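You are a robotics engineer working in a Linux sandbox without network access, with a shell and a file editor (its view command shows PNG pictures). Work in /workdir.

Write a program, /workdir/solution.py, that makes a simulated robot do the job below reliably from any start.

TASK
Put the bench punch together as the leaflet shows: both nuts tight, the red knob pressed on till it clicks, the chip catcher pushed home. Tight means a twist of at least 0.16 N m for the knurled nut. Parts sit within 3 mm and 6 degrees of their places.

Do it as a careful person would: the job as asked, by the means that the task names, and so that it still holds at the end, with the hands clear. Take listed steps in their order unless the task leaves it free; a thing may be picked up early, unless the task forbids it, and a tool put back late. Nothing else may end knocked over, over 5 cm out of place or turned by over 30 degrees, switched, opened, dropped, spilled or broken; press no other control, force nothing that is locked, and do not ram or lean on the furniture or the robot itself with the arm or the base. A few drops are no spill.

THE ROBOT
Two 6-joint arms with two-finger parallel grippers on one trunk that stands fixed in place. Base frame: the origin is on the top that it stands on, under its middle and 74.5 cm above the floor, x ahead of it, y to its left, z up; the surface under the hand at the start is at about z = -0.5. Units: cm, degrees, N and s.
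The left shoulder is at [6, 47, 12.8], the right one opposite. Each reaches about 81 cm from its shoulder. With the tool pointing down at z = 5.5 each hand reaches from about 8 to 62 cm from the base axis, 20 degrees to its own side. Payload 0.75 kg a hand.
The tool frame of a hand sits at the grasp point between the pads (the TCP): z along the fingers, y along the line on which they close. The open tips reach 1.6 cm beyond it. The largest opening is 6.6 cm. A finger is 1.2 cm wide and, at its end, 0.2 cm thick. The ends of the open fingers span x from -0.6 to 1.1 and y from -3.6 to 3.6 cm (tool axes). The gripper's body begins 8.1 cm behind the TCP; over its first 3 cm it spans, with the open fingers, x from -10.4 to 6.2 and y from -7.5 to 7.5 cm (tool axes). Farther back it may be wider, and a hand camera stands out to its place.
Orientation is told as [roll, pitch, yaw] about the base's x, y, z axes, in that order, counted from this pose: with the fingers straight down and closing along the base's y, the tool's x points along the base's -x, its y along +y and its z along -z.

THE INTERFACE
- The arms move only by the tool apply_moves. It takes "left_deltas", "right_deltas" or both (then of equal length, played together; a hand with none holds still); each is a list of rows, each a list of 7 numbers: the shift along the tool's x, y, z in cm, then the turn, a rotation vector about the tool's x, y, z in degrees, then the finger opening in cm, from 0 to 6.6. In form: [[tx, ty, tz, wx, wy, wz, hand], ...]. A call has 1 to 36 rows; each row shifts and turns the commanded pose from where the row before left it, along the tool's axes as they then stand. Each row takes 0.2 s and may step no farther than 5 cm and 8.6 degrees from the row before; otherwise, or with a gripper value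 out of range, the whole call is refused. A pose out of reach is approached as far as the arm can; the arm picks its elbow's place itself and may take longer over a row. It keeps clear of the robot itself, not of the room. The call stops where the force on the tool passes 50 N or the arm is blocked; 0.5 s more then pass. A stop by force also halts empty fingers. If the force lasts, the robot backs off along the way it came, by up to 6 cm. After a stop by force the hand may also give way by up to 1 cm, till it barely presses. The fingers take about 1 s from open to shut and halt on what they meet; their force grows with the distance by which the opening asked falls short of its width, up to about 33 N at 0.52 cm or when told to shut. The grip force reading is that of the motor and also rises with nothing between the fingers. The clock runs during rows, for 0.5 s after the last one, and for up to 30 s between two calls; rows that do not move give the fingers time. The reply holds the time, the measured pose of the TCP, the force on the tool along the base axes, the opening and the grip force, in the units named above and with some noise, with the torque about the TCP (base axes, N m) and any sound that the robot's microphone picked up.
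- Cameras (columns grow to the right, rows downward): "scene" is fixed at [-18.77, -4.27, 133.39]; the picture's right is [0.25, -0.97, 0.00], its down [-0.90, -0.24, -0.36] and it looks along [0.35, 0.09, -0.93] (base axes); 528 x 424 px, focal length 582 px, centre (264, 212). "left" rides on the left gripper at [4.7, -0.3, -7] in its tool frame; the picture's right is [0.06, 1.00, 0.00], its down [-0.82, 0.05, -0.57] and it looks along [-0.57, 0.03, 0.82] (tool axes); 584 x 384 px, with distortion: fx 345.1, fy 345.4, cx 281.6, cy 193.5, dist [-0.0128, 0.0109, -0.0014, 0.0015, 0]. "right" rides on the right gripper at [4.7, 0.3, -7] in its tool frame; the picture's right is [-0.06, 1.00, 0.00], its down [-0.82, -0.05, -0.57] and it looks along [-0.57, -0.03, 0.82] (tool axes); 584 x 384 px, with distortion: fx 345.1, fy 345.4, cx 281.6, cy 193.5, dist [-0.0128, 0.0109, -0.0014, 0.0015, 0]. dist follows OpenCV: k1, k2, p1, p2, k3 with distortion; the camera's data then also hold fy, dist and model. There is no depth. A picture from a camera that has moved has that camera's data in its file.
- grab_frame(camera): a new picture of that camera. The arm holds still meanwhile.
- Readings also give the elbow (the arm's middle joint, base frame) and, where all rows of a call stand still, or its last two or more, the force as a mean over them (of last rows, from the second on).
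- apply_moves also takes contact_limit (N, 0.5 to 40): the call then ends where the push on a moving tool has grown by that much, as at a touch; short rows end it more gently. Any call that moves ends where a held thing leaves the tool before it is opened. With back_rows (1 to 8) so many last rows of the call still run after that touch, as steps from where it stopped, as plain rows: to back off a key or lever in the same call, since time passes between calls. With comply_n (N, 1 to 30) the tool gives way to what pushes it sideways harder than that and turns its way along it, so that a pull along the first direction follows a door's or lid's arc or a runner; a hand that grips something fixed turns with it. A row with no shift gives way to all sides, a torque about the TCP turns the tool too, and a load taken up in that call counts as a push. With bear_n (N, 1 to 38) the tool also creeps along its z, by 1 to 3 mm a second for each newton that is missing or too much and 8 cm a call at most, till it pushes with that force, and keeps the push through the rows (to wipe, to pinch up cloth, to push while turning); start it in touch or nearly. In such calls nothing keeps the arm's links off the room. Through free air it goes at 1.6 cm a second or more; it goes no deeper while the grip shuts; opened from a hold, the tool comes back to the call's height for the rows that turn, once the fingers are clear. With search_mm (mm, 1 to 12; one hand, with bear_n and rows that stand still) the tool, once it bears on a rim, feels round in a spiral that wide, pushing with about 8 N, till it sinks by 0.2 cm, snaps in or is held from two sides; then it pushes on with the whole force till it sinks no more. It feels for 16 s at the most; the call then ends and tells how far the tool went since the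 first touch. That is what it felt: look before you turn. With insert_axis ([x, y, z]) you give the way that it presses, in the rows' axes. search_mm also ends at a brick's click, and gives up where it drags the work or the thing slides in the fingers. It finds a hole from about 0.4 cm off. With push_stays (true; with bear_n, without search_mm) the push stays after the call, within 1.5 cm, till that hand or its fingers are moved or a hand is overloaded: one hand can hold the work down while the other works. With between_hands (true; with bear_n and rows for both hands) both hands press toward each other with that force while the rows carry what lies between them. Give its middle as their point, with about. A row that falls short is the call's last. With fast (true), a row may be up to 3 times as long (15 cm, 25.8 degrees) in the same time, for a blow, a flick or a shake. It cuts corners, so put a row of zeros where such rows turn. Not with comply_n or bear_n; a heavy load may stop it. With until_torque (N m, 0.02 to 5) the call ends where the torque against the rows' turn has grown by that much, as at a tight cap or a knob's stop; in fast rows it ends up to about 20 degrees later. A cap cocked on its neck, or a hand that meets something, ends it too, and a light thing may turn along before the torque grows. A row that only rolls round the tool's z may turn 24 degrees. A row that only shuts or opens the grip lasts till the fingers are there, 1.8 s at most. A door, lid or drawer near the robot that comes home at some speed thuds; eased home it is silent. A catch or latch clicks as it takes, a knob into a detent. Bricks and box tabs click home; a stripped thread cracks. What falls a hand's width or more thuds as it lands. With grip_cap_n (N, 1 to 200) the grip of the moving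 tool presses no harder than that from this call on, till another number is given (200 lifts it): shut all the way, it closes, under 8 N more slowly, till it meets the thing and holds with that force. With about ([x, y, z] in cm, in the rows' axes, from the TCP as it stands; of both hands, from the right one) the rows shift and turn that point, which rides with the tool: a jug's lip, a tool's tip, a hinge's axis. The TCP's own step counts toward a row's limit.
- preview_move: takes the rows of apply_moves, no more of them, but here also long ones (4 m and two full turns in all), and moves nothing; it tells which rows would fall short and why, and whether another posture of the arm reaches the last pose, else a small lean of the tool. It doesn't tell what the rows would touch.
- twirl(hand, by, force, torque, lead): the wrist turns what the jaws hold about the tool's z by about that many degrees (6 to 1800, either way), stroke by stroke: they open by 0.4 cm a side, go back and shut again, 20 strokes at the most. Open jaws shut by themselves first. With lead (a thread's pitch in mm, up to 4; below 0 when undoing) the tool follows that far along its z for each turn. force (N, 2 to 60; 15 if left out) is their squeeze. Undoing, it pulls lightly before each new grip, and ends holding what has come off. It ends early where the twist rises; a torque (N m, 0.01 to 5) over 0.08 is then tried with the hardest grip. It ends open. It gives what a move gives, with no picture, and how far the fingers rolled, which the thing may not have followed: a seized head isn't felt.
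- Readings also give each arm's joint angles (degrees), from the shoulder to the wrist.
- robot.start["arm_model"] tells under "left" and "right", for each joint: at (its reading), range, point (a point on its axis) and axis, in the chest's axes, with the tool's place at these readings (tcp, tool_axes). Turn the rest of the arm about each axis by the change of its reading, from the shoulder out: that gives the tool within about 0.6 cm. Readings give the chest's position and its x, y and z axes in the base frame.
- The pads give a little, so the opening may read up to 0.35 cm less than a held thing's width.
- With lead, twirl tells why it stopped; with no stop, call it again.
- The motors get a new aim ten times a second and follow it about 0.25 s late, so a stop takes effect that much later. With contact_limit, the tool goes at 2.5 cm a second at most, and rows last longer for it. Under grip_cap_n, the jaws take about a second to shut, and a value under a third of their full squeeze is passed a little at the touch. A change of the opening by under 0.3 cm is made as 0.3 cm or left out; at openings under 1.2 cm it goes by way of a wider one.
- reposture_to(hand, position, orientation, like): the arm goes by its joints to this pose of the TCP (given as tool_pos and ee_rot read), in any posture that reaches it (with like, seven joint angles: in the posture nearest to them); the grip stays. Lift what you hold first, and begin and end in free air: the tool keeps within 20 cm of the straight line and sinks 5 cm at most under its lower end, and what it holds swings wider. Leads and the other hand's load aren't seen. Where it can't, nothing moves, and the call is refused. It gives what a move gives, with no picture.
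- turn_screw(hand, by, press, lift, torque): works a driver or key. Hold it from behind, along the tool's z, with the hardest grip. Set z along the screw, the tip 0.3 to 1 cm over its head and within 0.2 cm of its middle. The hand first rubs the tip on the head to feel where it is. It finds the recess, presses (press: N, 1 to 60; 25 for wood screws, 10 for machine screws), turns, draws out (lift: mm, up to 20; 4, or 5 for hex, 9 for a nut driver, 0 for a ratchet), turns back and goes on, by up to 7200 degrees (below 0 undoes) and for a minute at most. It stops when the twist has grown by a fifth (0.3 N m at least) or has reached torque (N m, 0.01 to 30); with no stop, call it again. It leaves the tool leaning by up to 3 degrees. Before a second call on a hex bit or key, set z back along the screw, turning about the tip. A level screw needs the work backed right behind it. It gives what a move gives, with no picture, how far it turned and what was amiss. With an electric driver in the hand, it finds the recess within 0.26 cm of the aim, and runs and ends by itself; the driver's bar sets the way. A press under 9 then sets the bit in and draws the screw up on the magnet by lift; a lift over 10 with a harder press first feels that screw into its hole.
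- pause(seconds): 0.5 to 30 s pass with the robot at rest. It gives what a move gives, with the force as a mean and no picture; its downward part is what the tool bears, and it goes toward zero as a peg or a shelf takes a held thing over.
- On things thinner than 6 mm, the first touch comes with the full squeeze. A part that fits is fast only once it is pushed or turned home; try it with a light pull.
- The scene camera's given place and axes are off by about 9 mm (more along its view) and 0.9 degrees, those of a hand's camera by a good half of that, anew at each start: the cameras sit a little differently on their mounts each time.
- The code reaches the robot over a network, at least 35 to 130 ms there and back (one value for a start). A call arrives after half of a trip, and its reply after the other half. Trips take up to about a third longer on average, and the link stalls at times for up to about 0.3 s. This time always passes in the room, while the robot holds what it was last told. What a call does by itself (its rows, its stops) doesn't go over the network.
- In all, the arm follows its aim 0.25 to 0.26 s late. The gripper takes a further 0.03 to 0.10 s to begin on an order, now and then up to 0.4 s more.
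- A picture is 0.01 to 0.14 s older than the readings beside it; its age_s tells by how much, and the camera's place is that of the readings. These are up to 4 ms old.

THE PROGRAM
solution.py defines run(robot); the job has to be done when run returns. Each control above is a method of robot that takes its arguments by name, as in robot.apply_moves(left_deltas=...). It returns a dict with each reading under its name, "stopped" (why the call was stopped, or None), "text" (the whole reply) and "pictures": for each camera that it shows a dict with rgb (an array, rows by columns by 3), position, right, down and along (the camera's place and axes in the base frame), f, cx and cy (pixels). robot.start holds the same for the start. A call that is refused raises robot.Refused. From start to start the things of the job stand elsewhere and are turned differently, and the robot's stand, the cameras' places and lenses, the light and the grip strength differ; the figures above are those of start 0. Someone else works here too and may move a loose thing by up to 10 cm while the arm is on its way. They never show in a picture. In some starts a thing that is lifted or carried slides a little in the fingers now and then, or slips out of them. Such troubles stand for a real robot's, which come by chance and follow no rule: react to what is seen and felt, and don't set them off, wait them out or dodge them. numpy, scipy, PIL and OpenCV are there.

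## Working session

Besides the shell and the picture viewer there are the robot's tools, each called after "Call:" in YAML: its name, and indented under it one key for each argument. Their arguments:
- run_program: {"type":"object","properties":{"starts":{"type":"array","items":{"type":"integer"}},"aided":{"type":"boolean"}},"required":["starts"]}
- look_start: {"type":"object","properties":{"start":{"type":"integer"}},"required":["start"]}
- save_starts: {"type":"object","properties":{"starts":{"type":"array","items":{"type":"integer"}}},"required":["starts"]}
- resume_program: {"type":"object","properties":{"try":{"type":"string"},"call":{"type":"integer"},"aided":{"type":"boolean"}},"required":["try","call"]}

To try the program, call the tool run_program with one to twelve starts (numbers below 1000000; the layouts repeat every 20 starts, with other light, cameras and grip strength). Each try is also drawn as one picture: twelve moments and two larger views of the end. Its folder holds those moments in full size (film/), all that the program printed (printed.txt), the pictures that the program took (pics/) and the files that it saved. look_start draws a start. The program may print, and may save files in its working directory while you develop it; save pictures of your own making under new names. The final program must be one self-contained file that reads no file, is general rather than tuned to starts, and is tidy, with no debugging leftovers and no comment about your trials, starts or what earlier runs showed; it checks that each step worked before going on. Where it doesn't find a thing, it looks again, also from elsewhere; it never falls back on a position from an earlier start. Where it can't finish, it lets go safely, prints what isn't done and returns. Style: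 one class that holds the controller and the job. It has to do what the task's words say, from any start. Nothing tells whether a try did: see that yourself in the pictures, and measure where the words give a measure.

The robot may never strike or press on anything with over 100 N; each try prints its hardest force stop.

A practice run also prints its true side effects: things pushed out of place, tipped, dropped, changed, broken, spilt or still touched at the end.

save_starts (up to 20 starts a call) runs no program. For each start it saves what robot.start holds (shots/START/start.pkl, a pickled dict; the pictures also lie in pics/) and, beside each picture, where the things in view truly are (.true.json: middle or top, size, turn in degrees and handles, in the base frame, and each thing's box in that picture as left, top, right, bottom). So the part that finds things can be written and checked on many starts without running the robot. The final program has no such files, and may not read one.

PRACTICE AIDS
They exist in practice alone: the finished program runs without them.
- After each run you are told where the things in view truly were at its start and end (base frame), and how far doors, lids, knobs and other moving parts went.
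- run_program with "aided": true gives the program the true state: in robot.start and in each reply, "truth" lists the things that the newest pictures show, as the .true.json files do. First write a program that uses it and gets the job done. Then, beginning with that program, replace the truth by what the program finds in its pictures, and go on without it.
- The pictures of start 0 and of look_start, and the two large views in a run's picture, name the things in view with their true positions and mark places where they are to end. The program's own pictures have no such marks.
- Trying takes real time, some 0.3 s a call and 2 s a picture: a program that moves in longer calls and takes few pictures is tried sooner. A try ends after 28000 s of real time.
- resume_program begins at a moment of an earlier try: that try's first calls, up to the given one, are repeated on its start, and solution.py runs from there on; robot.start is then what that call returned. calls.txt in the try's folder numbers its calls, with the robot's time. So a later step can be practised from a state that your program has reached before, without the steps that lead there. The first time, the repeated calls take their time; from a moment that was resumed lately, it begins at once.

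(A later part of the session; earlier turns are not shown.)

```bash
cd /workdir && ls && wc -l src/*.py
```

```text
__pycache__
build.py
dev
mont.py
pics
runs
shots
solution.py
src
start0
tmp
   76 src/a_math.py
  245 src/b_edges.py
  102 src/c_arm.py
  113 src/d_parts.py
  225 src/f_move.py
  447 src/g_see.py
  196 src/h_hand.py
  232 src/i_job.py
 1636 total
```

```bash
cd /workdir && cat src/a_math.py src/d_parts.py src/f_move.py
```

```text
import itertools
from types import SimpleNamespace as Record

import cv2
import numpy as np
from numpy.linalg import inv, norm
from scipy.sparse.csgraph import dijkstra
from scipy.spatial.distance import cdist
from scipy.spatial.transform import Rotation

EX, EY, EZ = np.eye(3)
DEG = np.pi / 180


# ---------------------------------------------------------------------------- poses (4 x 4, cm)

def frame(rotation=np.eye(3), position=(0, 0, 0)):
    pose = np.eye(4)
    pose[:3, :3], pose[:3, 3] = rotation, position
    return pose


def shift(*offset):
    return frame(position=np.hstack(offset))


def turn(axis, degrees):
    return frame(cv2.Rodrigues(np.asarray(axis, float) * degrees * DEG)[0])


def from_twist(twist):
    """Pose from a shift (cm) and a rotation vector (degrees)."""
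    return frame(cv2.Rodrigues(np.asarray(twist[3:], float) * DEG)[0], twist[:3])


def to_twist(pose):
    return np.r_[pose[:3, 3], Rotation.from_matrix(pose[:3, :3]).as_rotvec(degrees=True)]


def adjoint(pose):
    """The matrix that takes a twist along a pose's own axes to the frame in which the pose is given."""
    rotation = pose[:3, :3]
    return np.block([[rotation, np.cross(pose[:3, 3], rotation.T).T * DEG], [np.zeros((3, 3)), rotation]])


def apply(pose, points):
    return np.asarray(points, float) @ pose[:3, :3].T + pose[:3, 3]


def unit(vectors):
    return vectors / np.maximum(norm(vectors, axis=-1, keepdims=True), 1e-9)


def angle_between(a, b):
    return np.arccos(np.clip(unit(a) @ unit(b), -1, 1)) / DEG


def swing(a, b):
    """The smallest rotation that takes direction a to direction b."""
    axis = np.cross(unit(a), unit(b))
    if norm(axis) < 1e-9:
        axis = np.cross(a, [0.6, 0.8, 0.1])
    return turn(unit(axis), angle_between(a, b))


def about(point, motion):
    return shift(point) @ motion @ shift(-np.asarray(point, float))


def heading(vector):
    return np.arctan2(vector[1], vector[0]) / DEG


def blend(a, b, share):
    rotation = to_twist(inv(a) @ b)[3:] * share
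    return frame(a[:3, :3] @ turn(rotation, 1)[:3, :3], a[:3, 3] + share * (b[:3, 3] - a[:3, 3]))


# ---------------------------------------------------------------------------- the things on the bench
# Each thing's frame is in the middle of its underside, z up as the leaflet shows it. The base's slot faces -y.

POST_X, DIE_X = 10.2, 4.0
FLOOR_Z, ROOF_Z, DECK_Z, PEDESTAL_Z, POST_Z = 0.52, 2.52, 3.4, 4.49, 11.92
PAIR = (-1, 1)
ROUND = ("bush", "spring", "pin", "nut", "knob")
FLAT = ("bar", "guide", "catcher")
BOARDS = ("parts board", "bar board")
FIXTURES = ("base", *BOARDS)
SOLID = ("base", *FLAT, *ROUND)
ROUND_PARTS = 9
TIGHT = 0.16                                                  # N m
SURE = 18                                                     # merit of a fit that leaves no doubt


def mirrored(x0, x1, *rest):
    return [(-x1, -x0, *rest), (x0, x1, *rest)]


SHAPES = {
    "base": make_shape(
        boxes=[(-11.8, 11.8, -5, 5, 0.22, FLOOR_Z), *mirrored(6.04, 11.8, -5, 5, 0.4, ROOF_Z),
               *mirrored(5.65, 7, -3.95, 4.9, 0.4, ROOF_Z), (-7, 7, 3.5, 5, 0.4, ROOF_Z),
               (-11.8, 11.8, -2.98, 5, ROOF_Z, DECK_Z), (-10, 10, 1.36, 2.97, DECK_Z, PEDESTAL_Z),
               *mirrored(9.14, 11.54, -1.98, 2.97, DECK_Z, PEDESTAL_Z)],
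        rods=[(s * POST_X, 0, 0.395, PEDESTAL_Z, POST_Z - 0.05) for s in PAIR],
        rings=[(s * DIE_X, 0, 0.76, DECK_Z) for s in PAIR]),
    "bush": make_shape(rods=[(0, 0, 0.67, 0, 0.82), (0, 0, 1.1, 0.8, 1.7)],
                       rings=[(0, 0, 0.31, 0), (0, 0, 0.31, 1.7)], spacing=0.13),
    "guide": make_shape(boxes=[(-11.39, 11.39, -1.79, 1.79, 0, 1.36)],
                        rods=[(s * DIE_X, 0, 0.45, 1.36, 1.8) for s in PAIR],
                        rings=[(s * x, 0, r, z) for s in PAIR for x, r, z in (
                            (POST_X, 0.42, 0), (POST_X, 0.42, 1.36), (DIE_X, 0.31, 0), (DIE_X, 0.31, 1.8))]),
    "spring": make_shape(rods=[(0, 0, 0.82, 0.08, 2.32)], rings=[(0, 0, 0.64, 0.08), (0, 0, 0.64, 2.32)], spacing=0.13),
    "pin": make_shape(rods=[(0, 0, 0.3, 0.08, 3.62), (0, 0, 0.85, 3.6, 4.6)], rings=[(0, 0, 0.75, 4.7)], spacing=0.13),
    "bar": make_shape(boxes=[(-11.38, 11.38, -1.99, 1.99, 0, 1.09)], rods=[(0, 0, 0.4, 1.09, 2.05)],
                      rings=[(s * POST_X, 0, 0.44, z) for s in PAIR for z in (0, 1.09)]),
    "nut": make_shape(rods=[(0, 0, 0.81, 0, 0.42), (0, 0, 1.34, 0.4, 1.4)],
                      rings=[(0, 0, 0.43, 0), (0, 0, 0.43, 1.4)], spacing=0.13),
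    "knob": make_shape(rods=[(0, 0, 1.11, 0, 1.35), (0, 0, 2.17, 1.33, 2.18)], rings=[(0, 0, 1.27, 2.7)], spacing=0.2),
    "catcher": make_shape(boxes=[(-5.4, 5.4, -2.15, 4.42, 0, 0.2), *mirrored(5.22, 5.4, -2.15, 4.42, 0, 1.8),
                                 (-5.4, 5.4, -2.15, -1.97, 0, 1.8), (-5.4, 5.4, 4.24, 4.42, 0, 1.8),
                                 (-1.18, 1.18, -4.45, -2.15, 0.25, 1.5)]),
    "parts board": make_shape(
        boxes=[(-8.48, 8.48, -13.48, 13.48, 0, 0.8), *mirrored(1.91, 5.09, -4.09, -0.91, 0.8, 1.68),
               *mirrored(2.11, 4.89, 8.11, 10.89, 0.8, 3.58)],
        rods=[(s * 3.5, 3.5, 0.4, 0.8, 1.9) for s in PAIR],
        rings=[(s * 3.5, y, r, z) for s in PAIR for y, r, z in ((-2.5, 0.76, 1.68), (9.5, 0.345, 3.58))], spacing=0.4),
    "bar board": make_shape(boxes=[(-12.48, 12.48, -13.48, 13.48, 0, 0.8), *mirrored(6.1, 6.9, 0.05, 4.65, 0.8, 1.78),
                                   *mirrored(6.1, 6.9, 7.65, 12.2, 0.8, 1.78)], spacing=0.4),
    "leaflet": make_shape(boxes=[(-21, 21, 0, 29.7, -0.3, 0)], spacing=0.7),
}

# The ways in which a round part may come to rest: its tilt, and in how many directions that is tried.
RESTS = {
    "bush": ((0, 1), (30, 6), (62, 12), (90, 12), (120, 12), (150, 6), (180, 1)),
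    "spring": ((0, 1), (30, 6), (62, 12), (90, 13)),
    "pin": ((0, 1), (66, 24), (82, 24), (97, 24), (180, 1)),
    "nut": ((0, 1), (25, 6), (50, 12), (90, 12), (125, 12), (155, 6), (180, 1)),
    "knob": ((0, 1), (28, 8), (54, 14), (90, 14), (150, 8), (180, 1)),
}

# Where the pads can hold each part, how wide it is there, and at which turns about its own z.
# Only the first hold serves to fit the part; the others serve to lay it down more handily.
HOLDS = {
    "base": [((s * 10.9, 0.495, 4.3), 4.95, [0, 180]) for s in PAIR],
    "bush": [((0, 0, z), 2.18, [0]) for z in (1.32, 0.95)],
    "guide": [((x, 0, 0.7), 3.58, [0]) for x in (0, -2.2, 2.2)],
    "spring": [((0, 0, 1.3), 1.64, [0])],
    "pin": [((0, 0, z), 1.69, [0]) for z in (4.15, 3.8)],
    "bar": [((x, 0, 0.6), 3.98, [0]) for x in (0, -2.6, 2.6)],
    "nut": [((0, 0, z), 2.64, [0]) for z in (0.85, 0.55)],
    "knob": [((0, 0, z), 4.36, [0]) for z in (1.6, 1.4)],
    "catcher": [((0, -3.6, 0.95), 2.36, [90, 270]), ((0, 4.33, 1.0), 0.2, [0, 180]),
                *(((s * 5.31, 0.8, 1.0), 0.2, [90, 270]) for s in PAIR)],
}

# The turns that leave a part looking the same.
SPINS = [turn(EZ, angle) for angle in range(0, 360, 15)]
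SYMMETRIES = {**dict.fromkeys(ROUND, SPINS), "guide": SPINS[::12], "bar": SPINS[::12], "catcher": SPINS[:1],
              "spring": SPINS + [about(1.2 * EZ, turn(EY, 180)) @ spin for spin in SPINS]}

# The leaflet's steps: part, its place on the base, and where, seen from that place, it starts to fit.
STEPS = [Record(kind=kind, seat=shift(place), entry=entry) for kind, place, entry in (
    *(("bush", (s * DIE_X, 0, 2.6), 0.8 * EZ) for s in PAIR),
    ("guide", (0, 0, PEDESTAL_Z), (POST_Z - PEDESTAL_Z) * EZ),
    *(("spring", (s * DIE_X, 0, 5.9), 0.45 * EZ) for s in PAIR),
    *(("pin", (s * DIE_X, 0, 4.8), 1.5 * EZ) for s in PAIR),
    ("bar", (0, 0, 9.5), (POST_Z - 9.5) * EZ),
    *(("nut", (s * POST_X, 0, 10.7), (POST_Z - 10.7) * EZ) for s in PAIR),
    ("knob", (0, 0, 10.65), 0.9 * EZ),
    ("catcher", (0, -1.0, FLOOR_Z), -7.4 * EY))]

# The places (x, y) that the left hand's camera looks at to see its half of the bench.
SURVEY = np.array([(15, 14), (28, 14), (41, 14), (41, 27), (28, 27), (15, 27), (20, 38), (30, 40), (41, 40)])
WIDE_SURVEY = np.array([(11, 30), (11, 10), (25, 5), (38, 5), (36, 20), (24, 22), (26, 37), (28, 52), (42, 48), (48, 35), (48, 20)])


def make_thing(kind, pose=None, merit=0):
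    return Record(kind=kind, shape=SHAPES[kind], pose=pose, merit=merit, step=None)


def middle_of(thing):
    return apply(thing.pose, thing.shape.middle)


def resting(shape, attitude):
    """A shape in an attitude, with its middle over the origin and its lowest point at z = 0."""
    x, y, _ = apply(attitude, shape.middle)
    return shift(-x, -y, -apply(attitude, shape.points)[:, 2].min()) @ attitude


class PunchAssembler:
    """Drives both arms and puts the bench punch together."""

    def __init__(self, robot):
        self.robot = robot
        self.hands = [Record(name=name, chain=make_chain(robot.start, name), offsets=np.zeros(6), play=np.zeros(6),
                             sag=np.zeros(6), opening=OPEN, held=None, tried=[]) for name in SIDES]
        self.things = [make_thing(kind) for kind in SHAPES if kind not in ROUND]
        self.base = self.all_of("base")[0]
        self.sightings, self.last_seen, self.heard = [], {}, ""
        self.table = -0.5
        self.take_readings(robot.start)
        for hand in self.hands:
            hand.aim = hand.read.copy()
            hand.told_mount = inv(camera_pose(robot.start["pictures"][hand.name])) @ forward(hand.chain, hand.read)
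            hand.mount = hand.finger_mount = hand.told_mount

    def all_of(self, *kinds):
        return [thing for thing in self.things if thing.kind in kinds]

    # ------------------------------------------------------------------------ talking to the robot

    def take_readings(self, reply):
        self.reply = reply
        self.heard += str(reply.get("heard", ""))
        for hand in self.hands:
            rotation = Rotation.from_euler("xyz", reply[hand.name + "_ee_rot"], degrees=True).as_matrix()
            joints = np.array(reply[hand.name + "_joint angles"])[hand.chain.used] * hand.chain.signs
            finer = inverse(hand.chain, frame(rotation, reply[hand.name + "_tool_pos"]) @ FINGERS_DOWN)
            hand.read = finer if finer is not None and np.abs(finer - joints).max() < 2 else joints
            hand.width = reply[hand.name + "_width"]

    def joints(self, hand):
        return hand.read + hand.offsets

    def tool(self, hand):
        return forward(hand.chain, self.joints(hand))

    def other(self, hand):
        return self.hands[self.hands[0] is hand]

    def send(self, hand, aims, touching=False, **options):
        """Play a row for each of the aims, which are joint angles as the motors count them.

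        A joint lags its aim by its play within the friction, which follows from the aims, and by its sag under
        weight, which is learned from every move in free air.
        """
        pose, rows = forward(hand.chain, hand.aim), []
        for aim in aims:
            goal = forward(hand.chain, aim)
            step = to_twist(inv(pose) @ goal)
            widest = 23.5 if norm(step[:5]) < 1e-7 else 8.4
            for left in range(int(max(norm(step[:3]) / 4.8, norm(step[3:]) / widest)) + 1, 0, -1):
                following = blend(pose, goal, 1 / left)
                rows.append([*np.round(to_twist(inv(pose) @ following), 6).tolist(), float(hand.opening)])
                pose = following
            hand.play, hand.aim = np.clip(hand.play + aim - hand.aim, -FRICTION_LAG, FRICTION_LAG), np.array(aim)
        for first in range(0, len(rows), 36):
            self.take_readings(self.robot.apply_moves(**{hand.name + "_deltas": rows[first:first + 36]}, **options))
            if self.reply["stopped"] or "out of reach" in self.reply["text"]:
                hand.aim, hand.play = hand.read.copy(), np.clip(-hand.sag, -FRICTION_LAG, FRICTION_LAG)
                return False
        if not touching:
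            hand.sag = hand.aim - hand.read - hand.play
        return True

    def set_opening(self, hand, opening):
        hand.opening = float(np.clip(opening, 0, OPEN))
        self.send(hand, [hand.aim] * 2)

    # ------------------------------------------------------------------------ reach and clearance

    def solve(self, hand, pose):
        """Joint angles for a pose of the tool, or None unless it lies comfortably within reach."""
        joints = inverse(hand.chain, pose)
        if joints is None or joints[2] < 30 or joints[4] < 12 or abs(joints[3]) > 110:
            return None
        read = joints - hand.offsets
        return joints if np.all((read > hand.chain.limits[:, 0] + 4) & (read < hand.chain.limits[:, 1] - 4)) else None

    def arm_spheres(self, hand, joints, spheres):
        frames = link_frames(hand.chain, joints)
        links = [frames[a][:3, 3] + share * (frames[a + 1][:3, 3] - frames[a][:3, 3])
                 for a, share in ((2, 0.8), (2, 0.6), (2, 0.4), (2, 0.2), (2, 0))]
        return np.vstack([apply(frames[-1], spheres[:, :3]), links]), np.r_[spheres[:, 3], [4.0] * len(links)]

    def clearances(self, hand, path, opening, load=None, ignore=()):
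        """For each set of joint angles, the room around each sphere of the arm and of a load (thing, grip)."""
        spheres = gripper_spheres(opening, inv(hand.mount)[:3, 3])
        if load:
            points = load[0].shape.points
            points = apply(load[1], points[::1 + len(points) // 90])
            spheres = np.vstack([spheres, np.c_[points, np.zeros(len(points))]])
        placed = [self.arm_spheres(hand, joints, spheres) for joints in path]
        centres, radii = np.vstack([centre for centre, _ in placed]), placed[0][1]
        room = np.minimum(centres[:, 2] - self.table, self.room_at(centres, ignore))
        partner = self.other(hand)
        others, sizes = self.arm_spheres(partner, self.joints(partner),
                                         gripper_spheres(partner.width, inv(partner.mount)[:3, 3]))
        room = np.minimum(room, (cdist(centres, others) - sizes).min(1) - ARM_GAP)
        return room.reshape(len(path), -1) - radii

    def room_at(self, points, ignore=()):
        """Distance from points to the robot's stand and all things known to lie about."""
        room = distance_to(STAND, points)
        for thing in self.things:
            if thing.pose is not None and not any(thing is skipped for skipped in ignore):
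                local = apply(inv(thing.pose), points)
                near = np.all((local > thing.shape.low - 8) & (local < thing.shape.high + 8), axis=1)
                if near.any():
                    room[near] = np.minimum(room[near], distance_to(thing.shape, local[near]))
        return room

    def load_of(self, hand):
        return (hand.held, hand.grip) if hand.held else None

    # ------------------------------------------------------------------------ moving

    def raised(self, hand, joints, height):
        """Joint angles with the tool at least so high above the table, drawn in where the reach needs it."""
        pose = forward(hand.chain, joints)
        rise = self.table + height - pose[2, 3]
        if rise <= 0:
            return joints
        inward = unit((hand.chain.shoulder - pose[:3, 3]) * [1, 1, 0])
        for pull in (0, 0.15, 0.3, 0.5):
            higher = self.solve(hand, shift(rise * (EZ + pull * inward)) @ pose)
            if higher is not None and np.abs(higher - joints).max() < 90:
                return higher
        return joints - np.eye(6)[1] * rise / max(norm(pose[:3, 3] - hand.chain.shoulder), 30) / DEG

    def leg(self, hand, a, b, pace):
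        """Joint angles from a to b in rows of at most about pace cm, easing in and out."""
        ends = [forward(hand.chain, joints)[:3, 3] for joints in (a, (a + b) / 2, b)]
        length = max(norm(np.diff(ends, axis=0), axis=1).sum(), 0.4 * np.abs(b - a).max())
        shares = np.linspace(0, 1, int(1.3 * length / pace + np.sqrt(length / pace)) + 2)[1:]
        return [a + (b - a) * (share - 0.8 * np.sin(2 * np.pi * share) / (2 * np.pi)) for share in shares]

    def route(self, hand, goal):
        """Corner points of the lowest way to the goal that keeps clear of everything, or None."""
        start, best = self.joints(hand), (-0.3, None)
        for height, folded in itertools.product((0, 7, 11, 15, 19, 23, 28), (0, 1)):
            corners = [start, self.raised(hand, start, height), self.raised(hand, goal, height), goal]
            if folded:
                middle = (corners[1] + corners[2]) / 2
                corners.insert(2, self.raised(hand, middle + [0, -18, 26, 0, -8, 0], height))
            path = [start] + [joints for a, b in zip(corners, corners[1:]) for joints in self.leg(hand, a, b, 2.0)]
            room = self.clearances(hand, path, hand.width, self.load_of(hand)).min(1)
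            gone = np.r_[0, np.cumsum(np.abs(np.diff(path, axis=0)).max(1))]
            wanted = np.minimum(TRAVEL_GAP, np.minimum(room[0] + 0.04 * gone, room[-1] + 0.04 * (gone[-1] - gone)) - 0.1)
            spare = (room - wanted).min()
            if spare >= 0:
                return corners
            best = max(best, (spare, corners), key=lambda option: option[0])
        return best[1]

    def travel(self, hand, goal):
        corners = self.route(hand, goal)
        if corners is None:
            raise RuntimeError("no clear way for the %s arm" % hand.name)
        path = [joints for a, b in zip(corners, corners[1:]) if np.abs(b - a).max() > 1e-6
                for joints in self.leg(hand, a, b, 2.8 if hand.held else 3.8)]
        if path and not self.follow(hand, path):
            raise RuntimeError("the %s arm was stopped on its way" % hand.name)

    def park(self, hand):
        goal = np.array([12 * SIDES[hand.name], -22, 105, 0, 90, 0.0])
        if np.abs(self.joints(hand) - goal)[:3].max() > 5:
            goal[5] = np.clip(self.joints(hand)[5], -90, 90)
            self.travel(hand, goal)

    def follow(self, hand, path, **options):
        """Take the joints through true angles, allowing for their sag and friction."""
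        aims, play, last = [], hand.play, self.joints(hand)
        for joints in path:
            way = np.clip((joints - last) / 0.12, -1, 1)
            play = play + way ** 2 * (np.sign(way) * FRICTION_LAG - play)
            last = np.where(np.abs(way) == 1, joints, last)
            aims.append(joints - hand.offsets + hand.sag + play)
        return self.send(hand, aims + aims[-1:], **options)

    def reach(self, hand, pose):
        joints = inverse(hand.chain, pose)
        if joints is None:
            raise RuntimeError("out of the %s arm's reach" % hand.name)
        return joints

    def glide(self, hand, pose, pace=1.0, **options):
        """Move the tool straight from where it truly is to a pose, by pace cm a row."""
        here = self.tool(hand)
        count = int(norm(pose[:3, 3] - here[:3, 3]) / pace) + 1
        return self.follow(hand, [self.reach(hand, blend(here, pose, (row + 1) / count)) for row in range(count)], **options)

    def sneak(self, hand, pose, away):
        """Come to a pose exactly: from a little way off, with every joint turning one way only, in ever shorter steps."""
        goal = self.reach(hand, pose)
        way = goal - self.reach(hand, shift(away) @ pose)
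        way = np.where(way < 0, -1, 1) * np.maximum(np.abs(way), RUN_UP)
        self.follow(hand, np.linspace(self.joints(hand), goal - 1.3 * way, 4)[1:])
        for stage, share in enumerate((0.75, 0.3, 0, 0)):
            start = self.joints(hand)
            rest = goal - share * way - start
            if stage == 3 and (self.tool(hand) - pose)[:3, 3] @ unit(away) < 0.13:
                break
            ahead = rest * way <= 0
            lag = np.where(ahead, hand.play, np.sign(way) * FRICTION_LAG) + hand.sag - hand.offsets
            aims = list(np.linspace(start, start + rest * ~ahead, 6)[1:] + lag)
            self.send(hand, aims + aims[-1:], touching=stage == 3)
        log("    sneak", stage, apply(self.tool(hand) - pose, PADS), (self.joints(hand) - goal) * np.sign(way))  #dbg

    def roll(self, hand, angle, pace, **options):
        """Turn the wrist alone to an angle, by pace degrees a row."""
        rows = int(abs(angle - hand.aim[5]) / pace) + 1
        return self.send(hand, np.linspace(hand.aim, np.r_[hand.aim[:5], angle], rows + 1)[1:], True, **options)

    def bear(self, hand, force):
        """Push with the fingertips by a force (N, base axes), by aiming the soft joints beyond where they are."""
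        joints = self.joints(hand)
        wrench = np.r_[force, np.cross(self.tool(hand)[:3, :3] @ PADS, force)] / 100
        lag = wrench @ jacobian(hand.chain, joints) / STIFFNESS
        aim = hand.read + hand.sag + lag + np.clip(lag, -FRICTION_LAG, FRICTION_LAG)
        self.send(hand, [*np.linspace(hand.aim, aim, 5)[1:], aim], touching=True)
        log("  bear", force, np.array(self.reply[hand.name + "_wrist_force"]), (self.tool(hand) - forward(hand.chain, joints))[:3, 3])  #dbg
```

```bash
cd /workdir && cat src/b_edges.py src/c_arm.py
```

```text
# ---------------------------------------------------------------------------- shapes and their edges

def make_shape(boxes=(), rods=(), rings=(), lines=(), spacing=0.3):
    """A rigid thing made of boxes (x0, x1, y0, y1, z0, z1) and upright rods (x, y, r, z0, z1).

    rings (x, y, r, z) and lines (from, to) are further edges, such as the mouths of holes.
    """
    boxes, rods = np.reshape(boxes, (-1, 3, 2)).astype(float), np.reshape(rods, (-1, 5)).astype(float)
    shape = Record(boxes=boxes, rods=rods, spacing=spacing)
    points, tangents = [], []

    def along(a, b):
        count = max(2, int(norm(b - a) / spacing))
        return a + np.outer((np.arange(count) + 0.5) / count, b - a)

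    for box, axis, i, j in itertools.product(boxes, range(3), (0, 1), (0, 1)):
        u, v = (axis + 1) % 3, (axis + 2) % 3
        ends = np.zeros((2, 3))
        ends[:, axis], ends[:, u], ends[:, v] = box[axis], box[u, i], box[v, j]
        edge = along(*ends)
        filled = sum(distance_to(shape, edge + a * np.eye(3)[u] + b * np.eye(3)[v]) < 0
                     for a in (-0.02, 0.02) for b in (-0.02, 0.02))
        points.append(edge[filled % 2 == 1])
        tangents.append(np.tile(np.eye(3)[axis], (len(points[-1]), 1)))
    for a, b in np.reshape(lines, (-1, 2, 3)).astype(float):
        points.append(along(a, b))
        tangents.append(np.tile(unit(b - a), (len(points[-1]), 1)))
    for x, y, radius, z in [*rings, *((*rod[:3], z) for rod in rods for z in rod[3:])]:
        angles = np.linspace(0, 2 * np.pi, max(20, int(2 * np.pi * radius / spacing)), endpoint=False)
        outward = np.c_[np.cos(angles), np.sin(angles), 0 * angles]
        points.append([x, y, z] + radius * outward)
        tangents.append(np.cross(EZ, outward))
    shape.points, shape.tangents = np.vstack(points), np.vstack(tangents)
    shape.low, shape.high = shape.points.min(0), shape.points.max(0)
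    shape.middle = (shape.low + shape.high) / 2
    return shape


def distance_to(shape, points):
    """Signed distance from points in the shape's own frame to its surface."""
    nearest = np.full(len(points), np.inf)
    excesses = [np.maximum(box[:, 0] - points, points - box[:, 1]) for box in shape.boxes]
    excesses += [np.c_[np.hypot(points[:, 0] - x, points[:, 1] - y) - radius,
                       np.maximum(z0 - points[:, 2], points[:, 2] - z1)] for x, y, radius, z0, z1 in shape.rods]
    for excess in excesses:
        nearest = np.minimum(nearest, norm(np.maximum(excess, 0), axis=1) + np.minimum(excess.max(1), 0))
    return nearest


def hidden_by(shape, points, eye, margin):
    """Which of the points the shape, grown by margin, hides from the eye (all in the shape's frame)."""
    rays = eye - points
    rays[np.abs(rays) < 1e-9] = 1e-9
    hidden = np.zeros(len(points), bool)
    for box in shape.boxes:
        a, b = (box[:, 0] - margin - points) / rays, (box[:, 1] + margin - points) / rays
        hidden |= np.maximum(np.minimum(a, b).max(1), 0) < np.minimum(np.maximum(a, b).min(1), 1)
    for x, y, radius, z0, z1 in shape.rods:
        offset, square = points[:, :2] - [x, y], (rays[:, :2] ** 2).sum(1)
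        middle = -(offset * rays[:, :2]).sum(1) / square
        half = np.sqrt(np.maximum(middle ** 2 - ((offset ** 2).sum(1) - (radius + margin) ** 2) / square, 0))
        a, b = (z0 - margin - points[:, 2]) / rays[:, 2], (z1 + margin - points[:, 2]) / rays[:, 2]
        hidden |= (np.maximum(np.maximum(np.minimum(a, b), middle - half), 0)
                   < np.minimum(np.minimum(np.maximum(a, b), middle + half), 1))
    return hidden


def outline(shape, eye):
    """Points and tangents of the edges that a shape shows to an eye given in its own frame."""
    points, tangents = [shape.points], [shape.tangents]
    for x, y, radius, z0, z1 in shape.rods:
        offset = eye[:2] - [x, y]
        if norm(offset) > 1.5 * radius:
            count = max(2, int((z1 - z0) / shape.spacing))
            heights = z0 + (np.arange(count) + 0.5) / count * (z1 - z0)
            for side in (-1, 1):
                angle = np.arctan2(offset[1], offset[0]) + side * np.arccos(radius / norm(offset))
                points.append([x + radius * np.cos(angle), y + radius * np.sin(angle), 0] + np.outer(heights, EZ))
                tangents.append(np.tile(EZ, (count, 1)))
    points, tangents = np.vstack(points), np.vstack(tangents)
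    seen = ~hidden_by(shape, points, eye, -0.015)
    return points[seen], tangents[seen]


# ---------------------------------------------------------------------------- fitting shapes to pictures

def make_view(picture):
    """An undistorted picture, with its tones in linear light: brightness and two colour differences."""
    lens = np.array([[picture["f"], 0, picture["cx"] - 0.5],
                     [0, picture.get("fy", picture["f"]), picture["cy"] - 0.5], [0, 0, 1]])
    rgb = np.asarray(picture["rgb"], np.float32)
    if "dist" in picture:
        maps = cv2.initUndistortRectifyMap(lens, np.asarray(picture["dist"], float), None, lens,
                                           rgb.shape[1::-1], cv2.CV_32FC1)
        rgb = np.clip(cv2.remap(rgb, *maps, cv2.INTER_CUBIC, borderMode=cv2.BORDER_REPLICATE), 0, 255)
    red, green, blue = cv2.split(cv2.GaussianBlur(rgb ** 2, (0, 0), 0.7))
    tones = cv2.merge([(red + 2 * green + blue) / 4, 1.2 * (red - blue), 1.2 * (green - (red + blue) / 2)])
    return Record(rgb=np.uint8(rgb), tones=tones, lens=lens, free=np.ones(rgb.shape[:2], np.uint8),
                  blockers=[], fields={})


def as_contrast(change, brightness):
    """A change of tone scaled so that edges in the shade count as much as those in the light."""
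    level = np.sqrt(brightness + 25)
    return change / (2 * level * (level + 60))


def camera_pose(picture):
    axes = np.c_[picture["right"], picture["down"], picture["along"]]
    return frame(Rotation.from_matrix(axes).as_matrix(), picture["position"])


def project(view, points):
    return points[..., :2] / np.maximum(points[..., 2:], 0.1) * view.lens.diagonal()[:2] + view.lens[:2, 2]


def sample(image, pixels, border=cv2.BORDER_REPLICATE):
    pixels = np.asarray(pixels, np.float32)
    values = cv2.remap(image, pixels.reshape(len(pixels), -1, 2), None, cv2.INTER_LINEAR, borderMode=border)
    return values.reshape(pixels.shape[:-1] + image.shape[2:])


def in_sight(view, points, own=None):
    """Which points (camera frame) lie in the picture, hidden neither by the fingers nor by a known thing."""
    seen = points[:, 2] > 2
    if seen.any():
        seen &= sample(view.free, project(view, points), cv2.BORDER_CONSTANT) > 0
    for thing, thing_from_camera in view.blockers:
        if thing is not own and seen.any():
            seen[seen] = ~hidden_by(thing.shape, apply(thing_from_camera, points[seen]), thing_from_camera[:3, 3], 0.03)
    return seen


def visible_edges(view, thing, camera_from_thing):
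    """Edge points of a thing that a view should show: (own frame, pixels, normals in the picture)."""
    points, tangents = outline(thing.shape, inv(camera_from_thing)[:3, 3])
    local = apply(camera_from_thing, points)
    seen = in_sight(view, local, thing)
    points, local = points[seen], local[seen]
    pixels = project(view, local)
    run = unit(project(view, local + 0.01 * tangents[seen] @ camera_from_thing[:3, :3].T) - pixels)
    return points, pixels, run[:, ::-1] * [-1, 1]


def edge_strength(view, pixels, normals, reach):
    """Change of tone and brightness at each edge point, every half pixel from -reach to reach along its normal."""
    offsets = np.arange(-reach - 0.5, reach + 0.75, 0.5)
    spots = pixels[:, None] + offsets[:, None] * normals[:, None]
    run = (normals[:, ::-1] * [1, -1])[:, None]
    profile = sum(sample(view.tones, spots + side * run) for side in (-1.2, 0, 1.2)) / 3
    return offsets[1:-1], norm(profile[:, 2:] - profile[:, :-2], axis=2), profile[:, 2:-2, 0]


def nearest_edges(view, pixels, normals, reach):
    """For each edge point, how far along its normal the likeliest real edge lies, and a weight for it."""
    offsets, strength, brightness = edge_strength(view, pixels, normals, reach)
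    left, middle, right = strength[:, :-2], strength[:, 1:-1], strength[:, 2:]
    contrast = np.minimum(as_contrast(middle, brightness), 0.15)
    merit = np.where((middle >= left) & (middle > right) & (contrast > 0.012), np.sqrt(contrast), 0)
    best = np.arange(len(pixels)), np.argmax(merit * np.exp(-(offsets[1:-1] / reach) ** 2), axis=1)
    bend = np.minimum(left[best] - 2 * middle[best] + right[best], -1e-6)
    found = offsets[1:-1][best[1]] + np.clip(0.25 * (left[best] - right[best]) / bend, -0.25, 0.25)
    return found, np.minimum(merit[best] ** 2 / 0.05, 1)


def fit_pose(pose, sightings, spread, reaches=(8, 5, 3, 2, 2), prior=None):
    """Adjust a pose until model edges lie on the edges in the pictures.

    A sighting (view, thing, before, after) has the thing at before @ pose @ after in the view's camera frame.
    spread is how far (cm, degrees, along the pose's own axes) the result may plausibly lie from prior.
    Returns the pose, the share of edge points that met an edge, their number, and the covariance.
    """
    prior = pose if prior is None else prior
    stiffness = np.diag(1 / np.asarray(spread, float) ** 2)
    result = Record(pose=pose, share=0.0, count=0, covariance=inv(stiffness))
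    for reach in reaches:
        slopes, gaps, weights = [], [], []
        for view, thing, before, after in sightings:
            mount = before @ pose
            points, pixels, normals = visible_edges(view, thing, mount @ after)
            if len(points):
                points = apply(after, points)
                local = apply(mount, points)
                pull = normals * view.lens.diagonal()[:2] / local[:, 2:]
                pull = np.c_[pull, -(pull * local[:, :2]).sum(1) / local[:, 2]] @ mount[:3, :3]
                gap, weight = nearest_edges(view, pixels, normals, reach)
                slopes.append(np.c_[pull, np.cross(points, pull) * DEG])
                gaps.append(gap)
                weights.append(weight)
        if not gaps:
            break
        slopes, gaps, weights = np.vstack(slopes), np.hstack(gaps), np.hstack(weights)
        strayed, step, noise = to_twist(inv(prior) @ pose), np.zeros(6), max(1.0, reach / 3)
        for scale in np.maximum(np.array([1, 0.5, 0.3, 0.2, 0.2]) * reach, 0.5):
            trust = weights / (1 + ((gaps - slopes @ step) / scale) ** 2) ** 2 / noise ** 2
            normal = slopes.T @ (slopes * trust[:, None]) + stiffness
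            step = np.linalg.solve(normal, slopes.T @ (trust * gaps) - stiffness @ strayed)
        pose = pose @ from_twist(step)
        met = np.sqrt(weights) * (np.abs(gaps - slopes @ step) < 1.0)
        result = Record(pose=pose, share=met.mean(), count=met.sum(), covariance=inv(normal))
    return result


def edge_field(view, blur):
    """Thin edges as vectors at twice their angle, smeared out by blur pixels, for coarse matching."""
    if not view.fields:
        gx, gy = (cv2.Scharr(view.tones, -1, i, 1 - i, scale=1 / 32) for i in (1, 0))
        doubled = np.dstack([(gx * gx - gy * gy).sum(2), 2 * (gx * gy).sum(2)])
        strength = as_contrast(np.sqrt(norm(doubled, axis=2)), view.tones[..., 0])
        angle = np.arctan2(doubled[..., 1], doubled[..., 0]) / 2
        grid, across = np.dstack(np.indices(angle.shape)[::-1]), np.dstack([np.cos(angle), np.sin(angle)])
        near = np.maximum(*(sample(strength, grid + side * across) for side in (-1, 1)))
        far = np.minimum(*(sample(strength, grid + side * across) for side in (-3, 3)))
        crest = (strength >= near) * np.sqrt(np.clip((strength - far - 0.008) / 0.04, 0, 1))
        view.fields[0] = np.int8(100 * unit(doubled) * (crest * view.free)[..., None])
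    if blur not in view.fields:
        smeared = cv2.GaussianBlur(np.float32(view.fields[0]), (0, 0), blur) * blur * 2.5
        view.fields[blur] = np.int16(np.dstack([smeared * view.free[..., None], view.free]))
    return view.fields[blur]


def match_shifts(view, points, tangents, offsets, blur):
    """How well edge points (camera frame) meet the picture's edges at each offset: (sum of fits, points in sight)."""
    field, sums, counts = edge_field(view, blur), [], []
    (fx, _, cx), (_, fy, cy), _ = view.lens.tolist()
    points, (tx, ty, tz) = np.float32(points), np.float32(tangents).T
    for batch in np.array_split(np.float32(offsets), 1 + len(offsets) // 500):
        x, y, z = (batch[:, i, None] + points[:, i] for i in range(3))
        x, y = x / np.maximum(z, 0.01), y / np.maximum(z, 0.01)
        columns, rows, du, dv = x * fx + cx, y * fy + cy, tx - tz * x, ty - tz * y
        found = cv2.remap(field, columns, rows, cv2.INTER_NEAREST)
        fits = (found[..., 0] * (dv * dv - du * du) - found[..., 1] * 2 * du * dv) / (du * du + dv * dv + 1e-9)
        sums.append(np.minimum(fits / 100, 1).sum(1))
        counts.append(found[..., 2].sum(1))
    return np.hstack(sums), np.hstack(counts)


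def lattice(xs, ys, zs=(0,)):
    return np.stack(np.meshgrid(xs, ys, zs, indexing="ij"), -1).reshape(-1, 3).astype(float)


def span(limit, step):
    return np.arange(-round(limit / step), round(limit / step) + 1) * step


# ---------------------------------------------------------------------------- the arms

SIDES = {"left": 1, "right": -1}
FINGERS_DOWN = turn(EY, 180)
JOINT_AXES = (2, 1, 1, 2, 1, 2)
STIFFNESS = np.array([0.75, 4.6, 4.0, 0.18, 0.65, 0.18])      # N m for each degree that a joint lags its aim
FRICTION_LAG = np.array([0.27, 0.75, 0.4, 0.1, 0.1, 0.22])    # degrees of lag that friction alone holds
RUN_UP = np.array([0.25, 0.4, 0.4, 0.4, 0.4, 0.7])            # degrees that each joint turns to be sure of its lag
OPEN = 6.6
PADS = np.array([0.33, 0, 1.15])                              # where the fingertips hold a part, in the tool frame
TIPS = np.array([0.38, 0, 1.55])
LEEWAY = 1.1                                                  # how much wider than a part the fingers open
TRAVEL_GAP, ARM_GAP = 2.6, 3.0
LIFT = 4.0 * EZ                                               # frees any part from its holder
REGRIP = 2.5                                                  # what setting a part down costs in a plan
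STAND = make_shape(boxes=[(-14, 17, y - 10.5, y + 10.5, -2, 0) for y in (-47, 47)],
                   rods=[(0, 0, 5.8, -2, 3), (0, 0, 2.5, 0, 90),
                         *((6, y, radius, 0, top) for y in (-47, 47) for radius, top in ((10.3, 0.7), (9, 8), (6.2, 16)))])


def make_chain(start, hand):
    """Link lengths and joint ranges of one arm; the left arm's angles are counted like the right one's."""
    model = start["arm_model"][hand]
    points, used = np.array(model["point"]), [0, 1, 3, 4, 5, 6]
    upper = points[3] - points[1]
    return Record(shoulder=points[1] + start["chest position"], upper=norm(upper), fore=norm(points[5] - points[3]),
                  hand=norm(model["tcp"] - points[5]), crook=angle_between(upper, EZ) * np.sign(
                      upper[:2] @ (points[5] - points[1])[:2]) - model["at"][1],
                  limits=np.array(model["range"])[used], used=used,
                  signs=np.where(np.array(JOINT_AXES) == 2, -SIDES[hand], 1))


def link_frames(chain, joints):
    """The frames of the six joints and, last, of the tool."""
    links = (chain.shoulder, (0, 0, 0), turn(EY, chain.crook)[:3, 2] * chain.upper, EZ * chain.fore, (0, 0, 0), (0, 0, 0))
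    pose, frames = np.eye(4), []
    for link, axis, angle in zip(links, JOINT_AXES, joints):
        pose = pose @ frame(cv2.Rodrigues(np.eye(3)[axis] * angle * DEG)[0], link)
        frames.append(pose)
    return frames + [pose @ shift(0, 0, chain.hand)]


def forward(chain, joints):
    return link_frames(chain, joints)[-1]


def jacobian(chain, joints):
    """Shift (cm) and turn (rad) of the tool along the base axes for one radian of each joint."""
    *frames, tool = link_frames(chain, joints)
    axes = np.array([pose[:3, axis] for pose, axis in zip(frames, JOINT_AXES)])
    return np.c_[np.cross(axes, tool[:3, 3] - np.array(frames)[:, :3, 3]), axes].T


def inverse(chain, pose):
    """Joint angles, elbow up and wrist bent forward, for a pose of the tool; None beyond the arm's length."""
    wrist = pose[:3, 3] - chain.hand * pose[:3, 2] - chain.shoulder
    span = norm(wrist)
    if not 3 < span < chain.upper + chain.fore - 0.05:
        return None
    raised = np.arccos((chain.upper ** 2 + span ** 2 - chain.fore ** 2) / (2 * chain.upper * span)) / DEG
    lowered = np.arccos((chain.fore ** 2 + span ** 2 - chain.upper ** 2) / (2 * chain.fore * span)) / DEG
    slope, waist = angle_between(wrist, EZ), heading(wrist)
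    shoulder = slope - raised - chain.crook
    rest = (turn(EZ, waist) @ turn(EY, slope + lowered))[:3, :3].T @ pose[:3, :3]
    return np.array([waist, shoulder, slope + lowered - shoulder, heading(rest[:, 2]),
                     np.arccos(np.clip(rest[2, 2], -1, 1)) / DEG, heading([-rest[2, 0], rest[2, 1]])])


def finger_edges(width):
    """The edges of both fingers that the hand's own camera sees, in the tool frame."""
    lines = np.array([[(0.87, -0.01, 1.56), (-0.118, -0.01, 1.56)], [(-0.118, -0.015, 1.56), (-1.768, 0.446, -3)],
                      [(0.87, 0.2, 1.56), (1.466, 1.49, -1.4)]]) + EY * width / 2
    return Record(shape=make_shape(lines=np.vstack([lines, lines * [1, -1, 1]]), spacing=0.12))


def mask_fingers(view, camera_from_tool, width):
    blade = [(0.87, 0, 1.54), (-0.11, 0, 1.54), (0.87, 0.19, 1.54), (-2.3, 0.6, -4.5), (1.95, 2.56, -3.85),
             (1.95, 0.55, -3.85), (-2.3, 3, -4.5)]
    for side in (-1, 1):
        root = list(itertools.product((-2.3, 2.45 - 0.15 * side), (1.5, 6), (-4.4, -4.8)))
        for corners in (blade, root):
            pixels = project(view, apply(camera_from_tool, (corners + EY * width / 2) * [1, side, 1]))
            hull = cv2.convexHull(np.round(pixels).astype(np.int32))
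            cv2.fillConvexPoly(view.free, hull, 0)
            cv2.polylines(view.free, [hull], True, 0, 7)


def gripper_spheres(width, lens):
    """Spheres (x, y, z, radius) in the tool frame that cover the gripper; the finger ends come first."""
    spheres = []
    for z in (1.42, 1.05, 0.55, -0.1, -0.95, -2.0, -3.2, -4.6, -6.5):
        rise = 1.54 - max(z, -4.6)
        radius = min(0.1 + 0.17 * rise, 1.1)
        for x in np.linspace(radius - 0.11 - 0.363 * rise, 0.87 + 0.2 * rise + 0.8 * (z < -4) - radius, 3):
            spheres += [(x, side * (width / 2 + 0.1 * rise + radius), z, radius) for side in (-1, 1)]
    spheres += [(x, y, -9.3, 1.35) for x in (-1, 1) for y in np.linspace(-6.4, 6.4, 9)]
    spheres += [(*(lens + [0.5, 0, -0.7]), 1.3), (3.3, 0, -8.7, 1.0), (5.2, 0, -8.0, 1.1)]
    spheres += [(x, y, z, 2.2) for x, z in ((-9.7, -12.6), (-7.3, -13.6)) for y in (-1.5, 1.5)]
    spheres += [(-0.7, 0, z, 3.6) for z in (-12.5, -16)] + [(0, 0, -20, 4.5)]
    return np.array(spheres)
```

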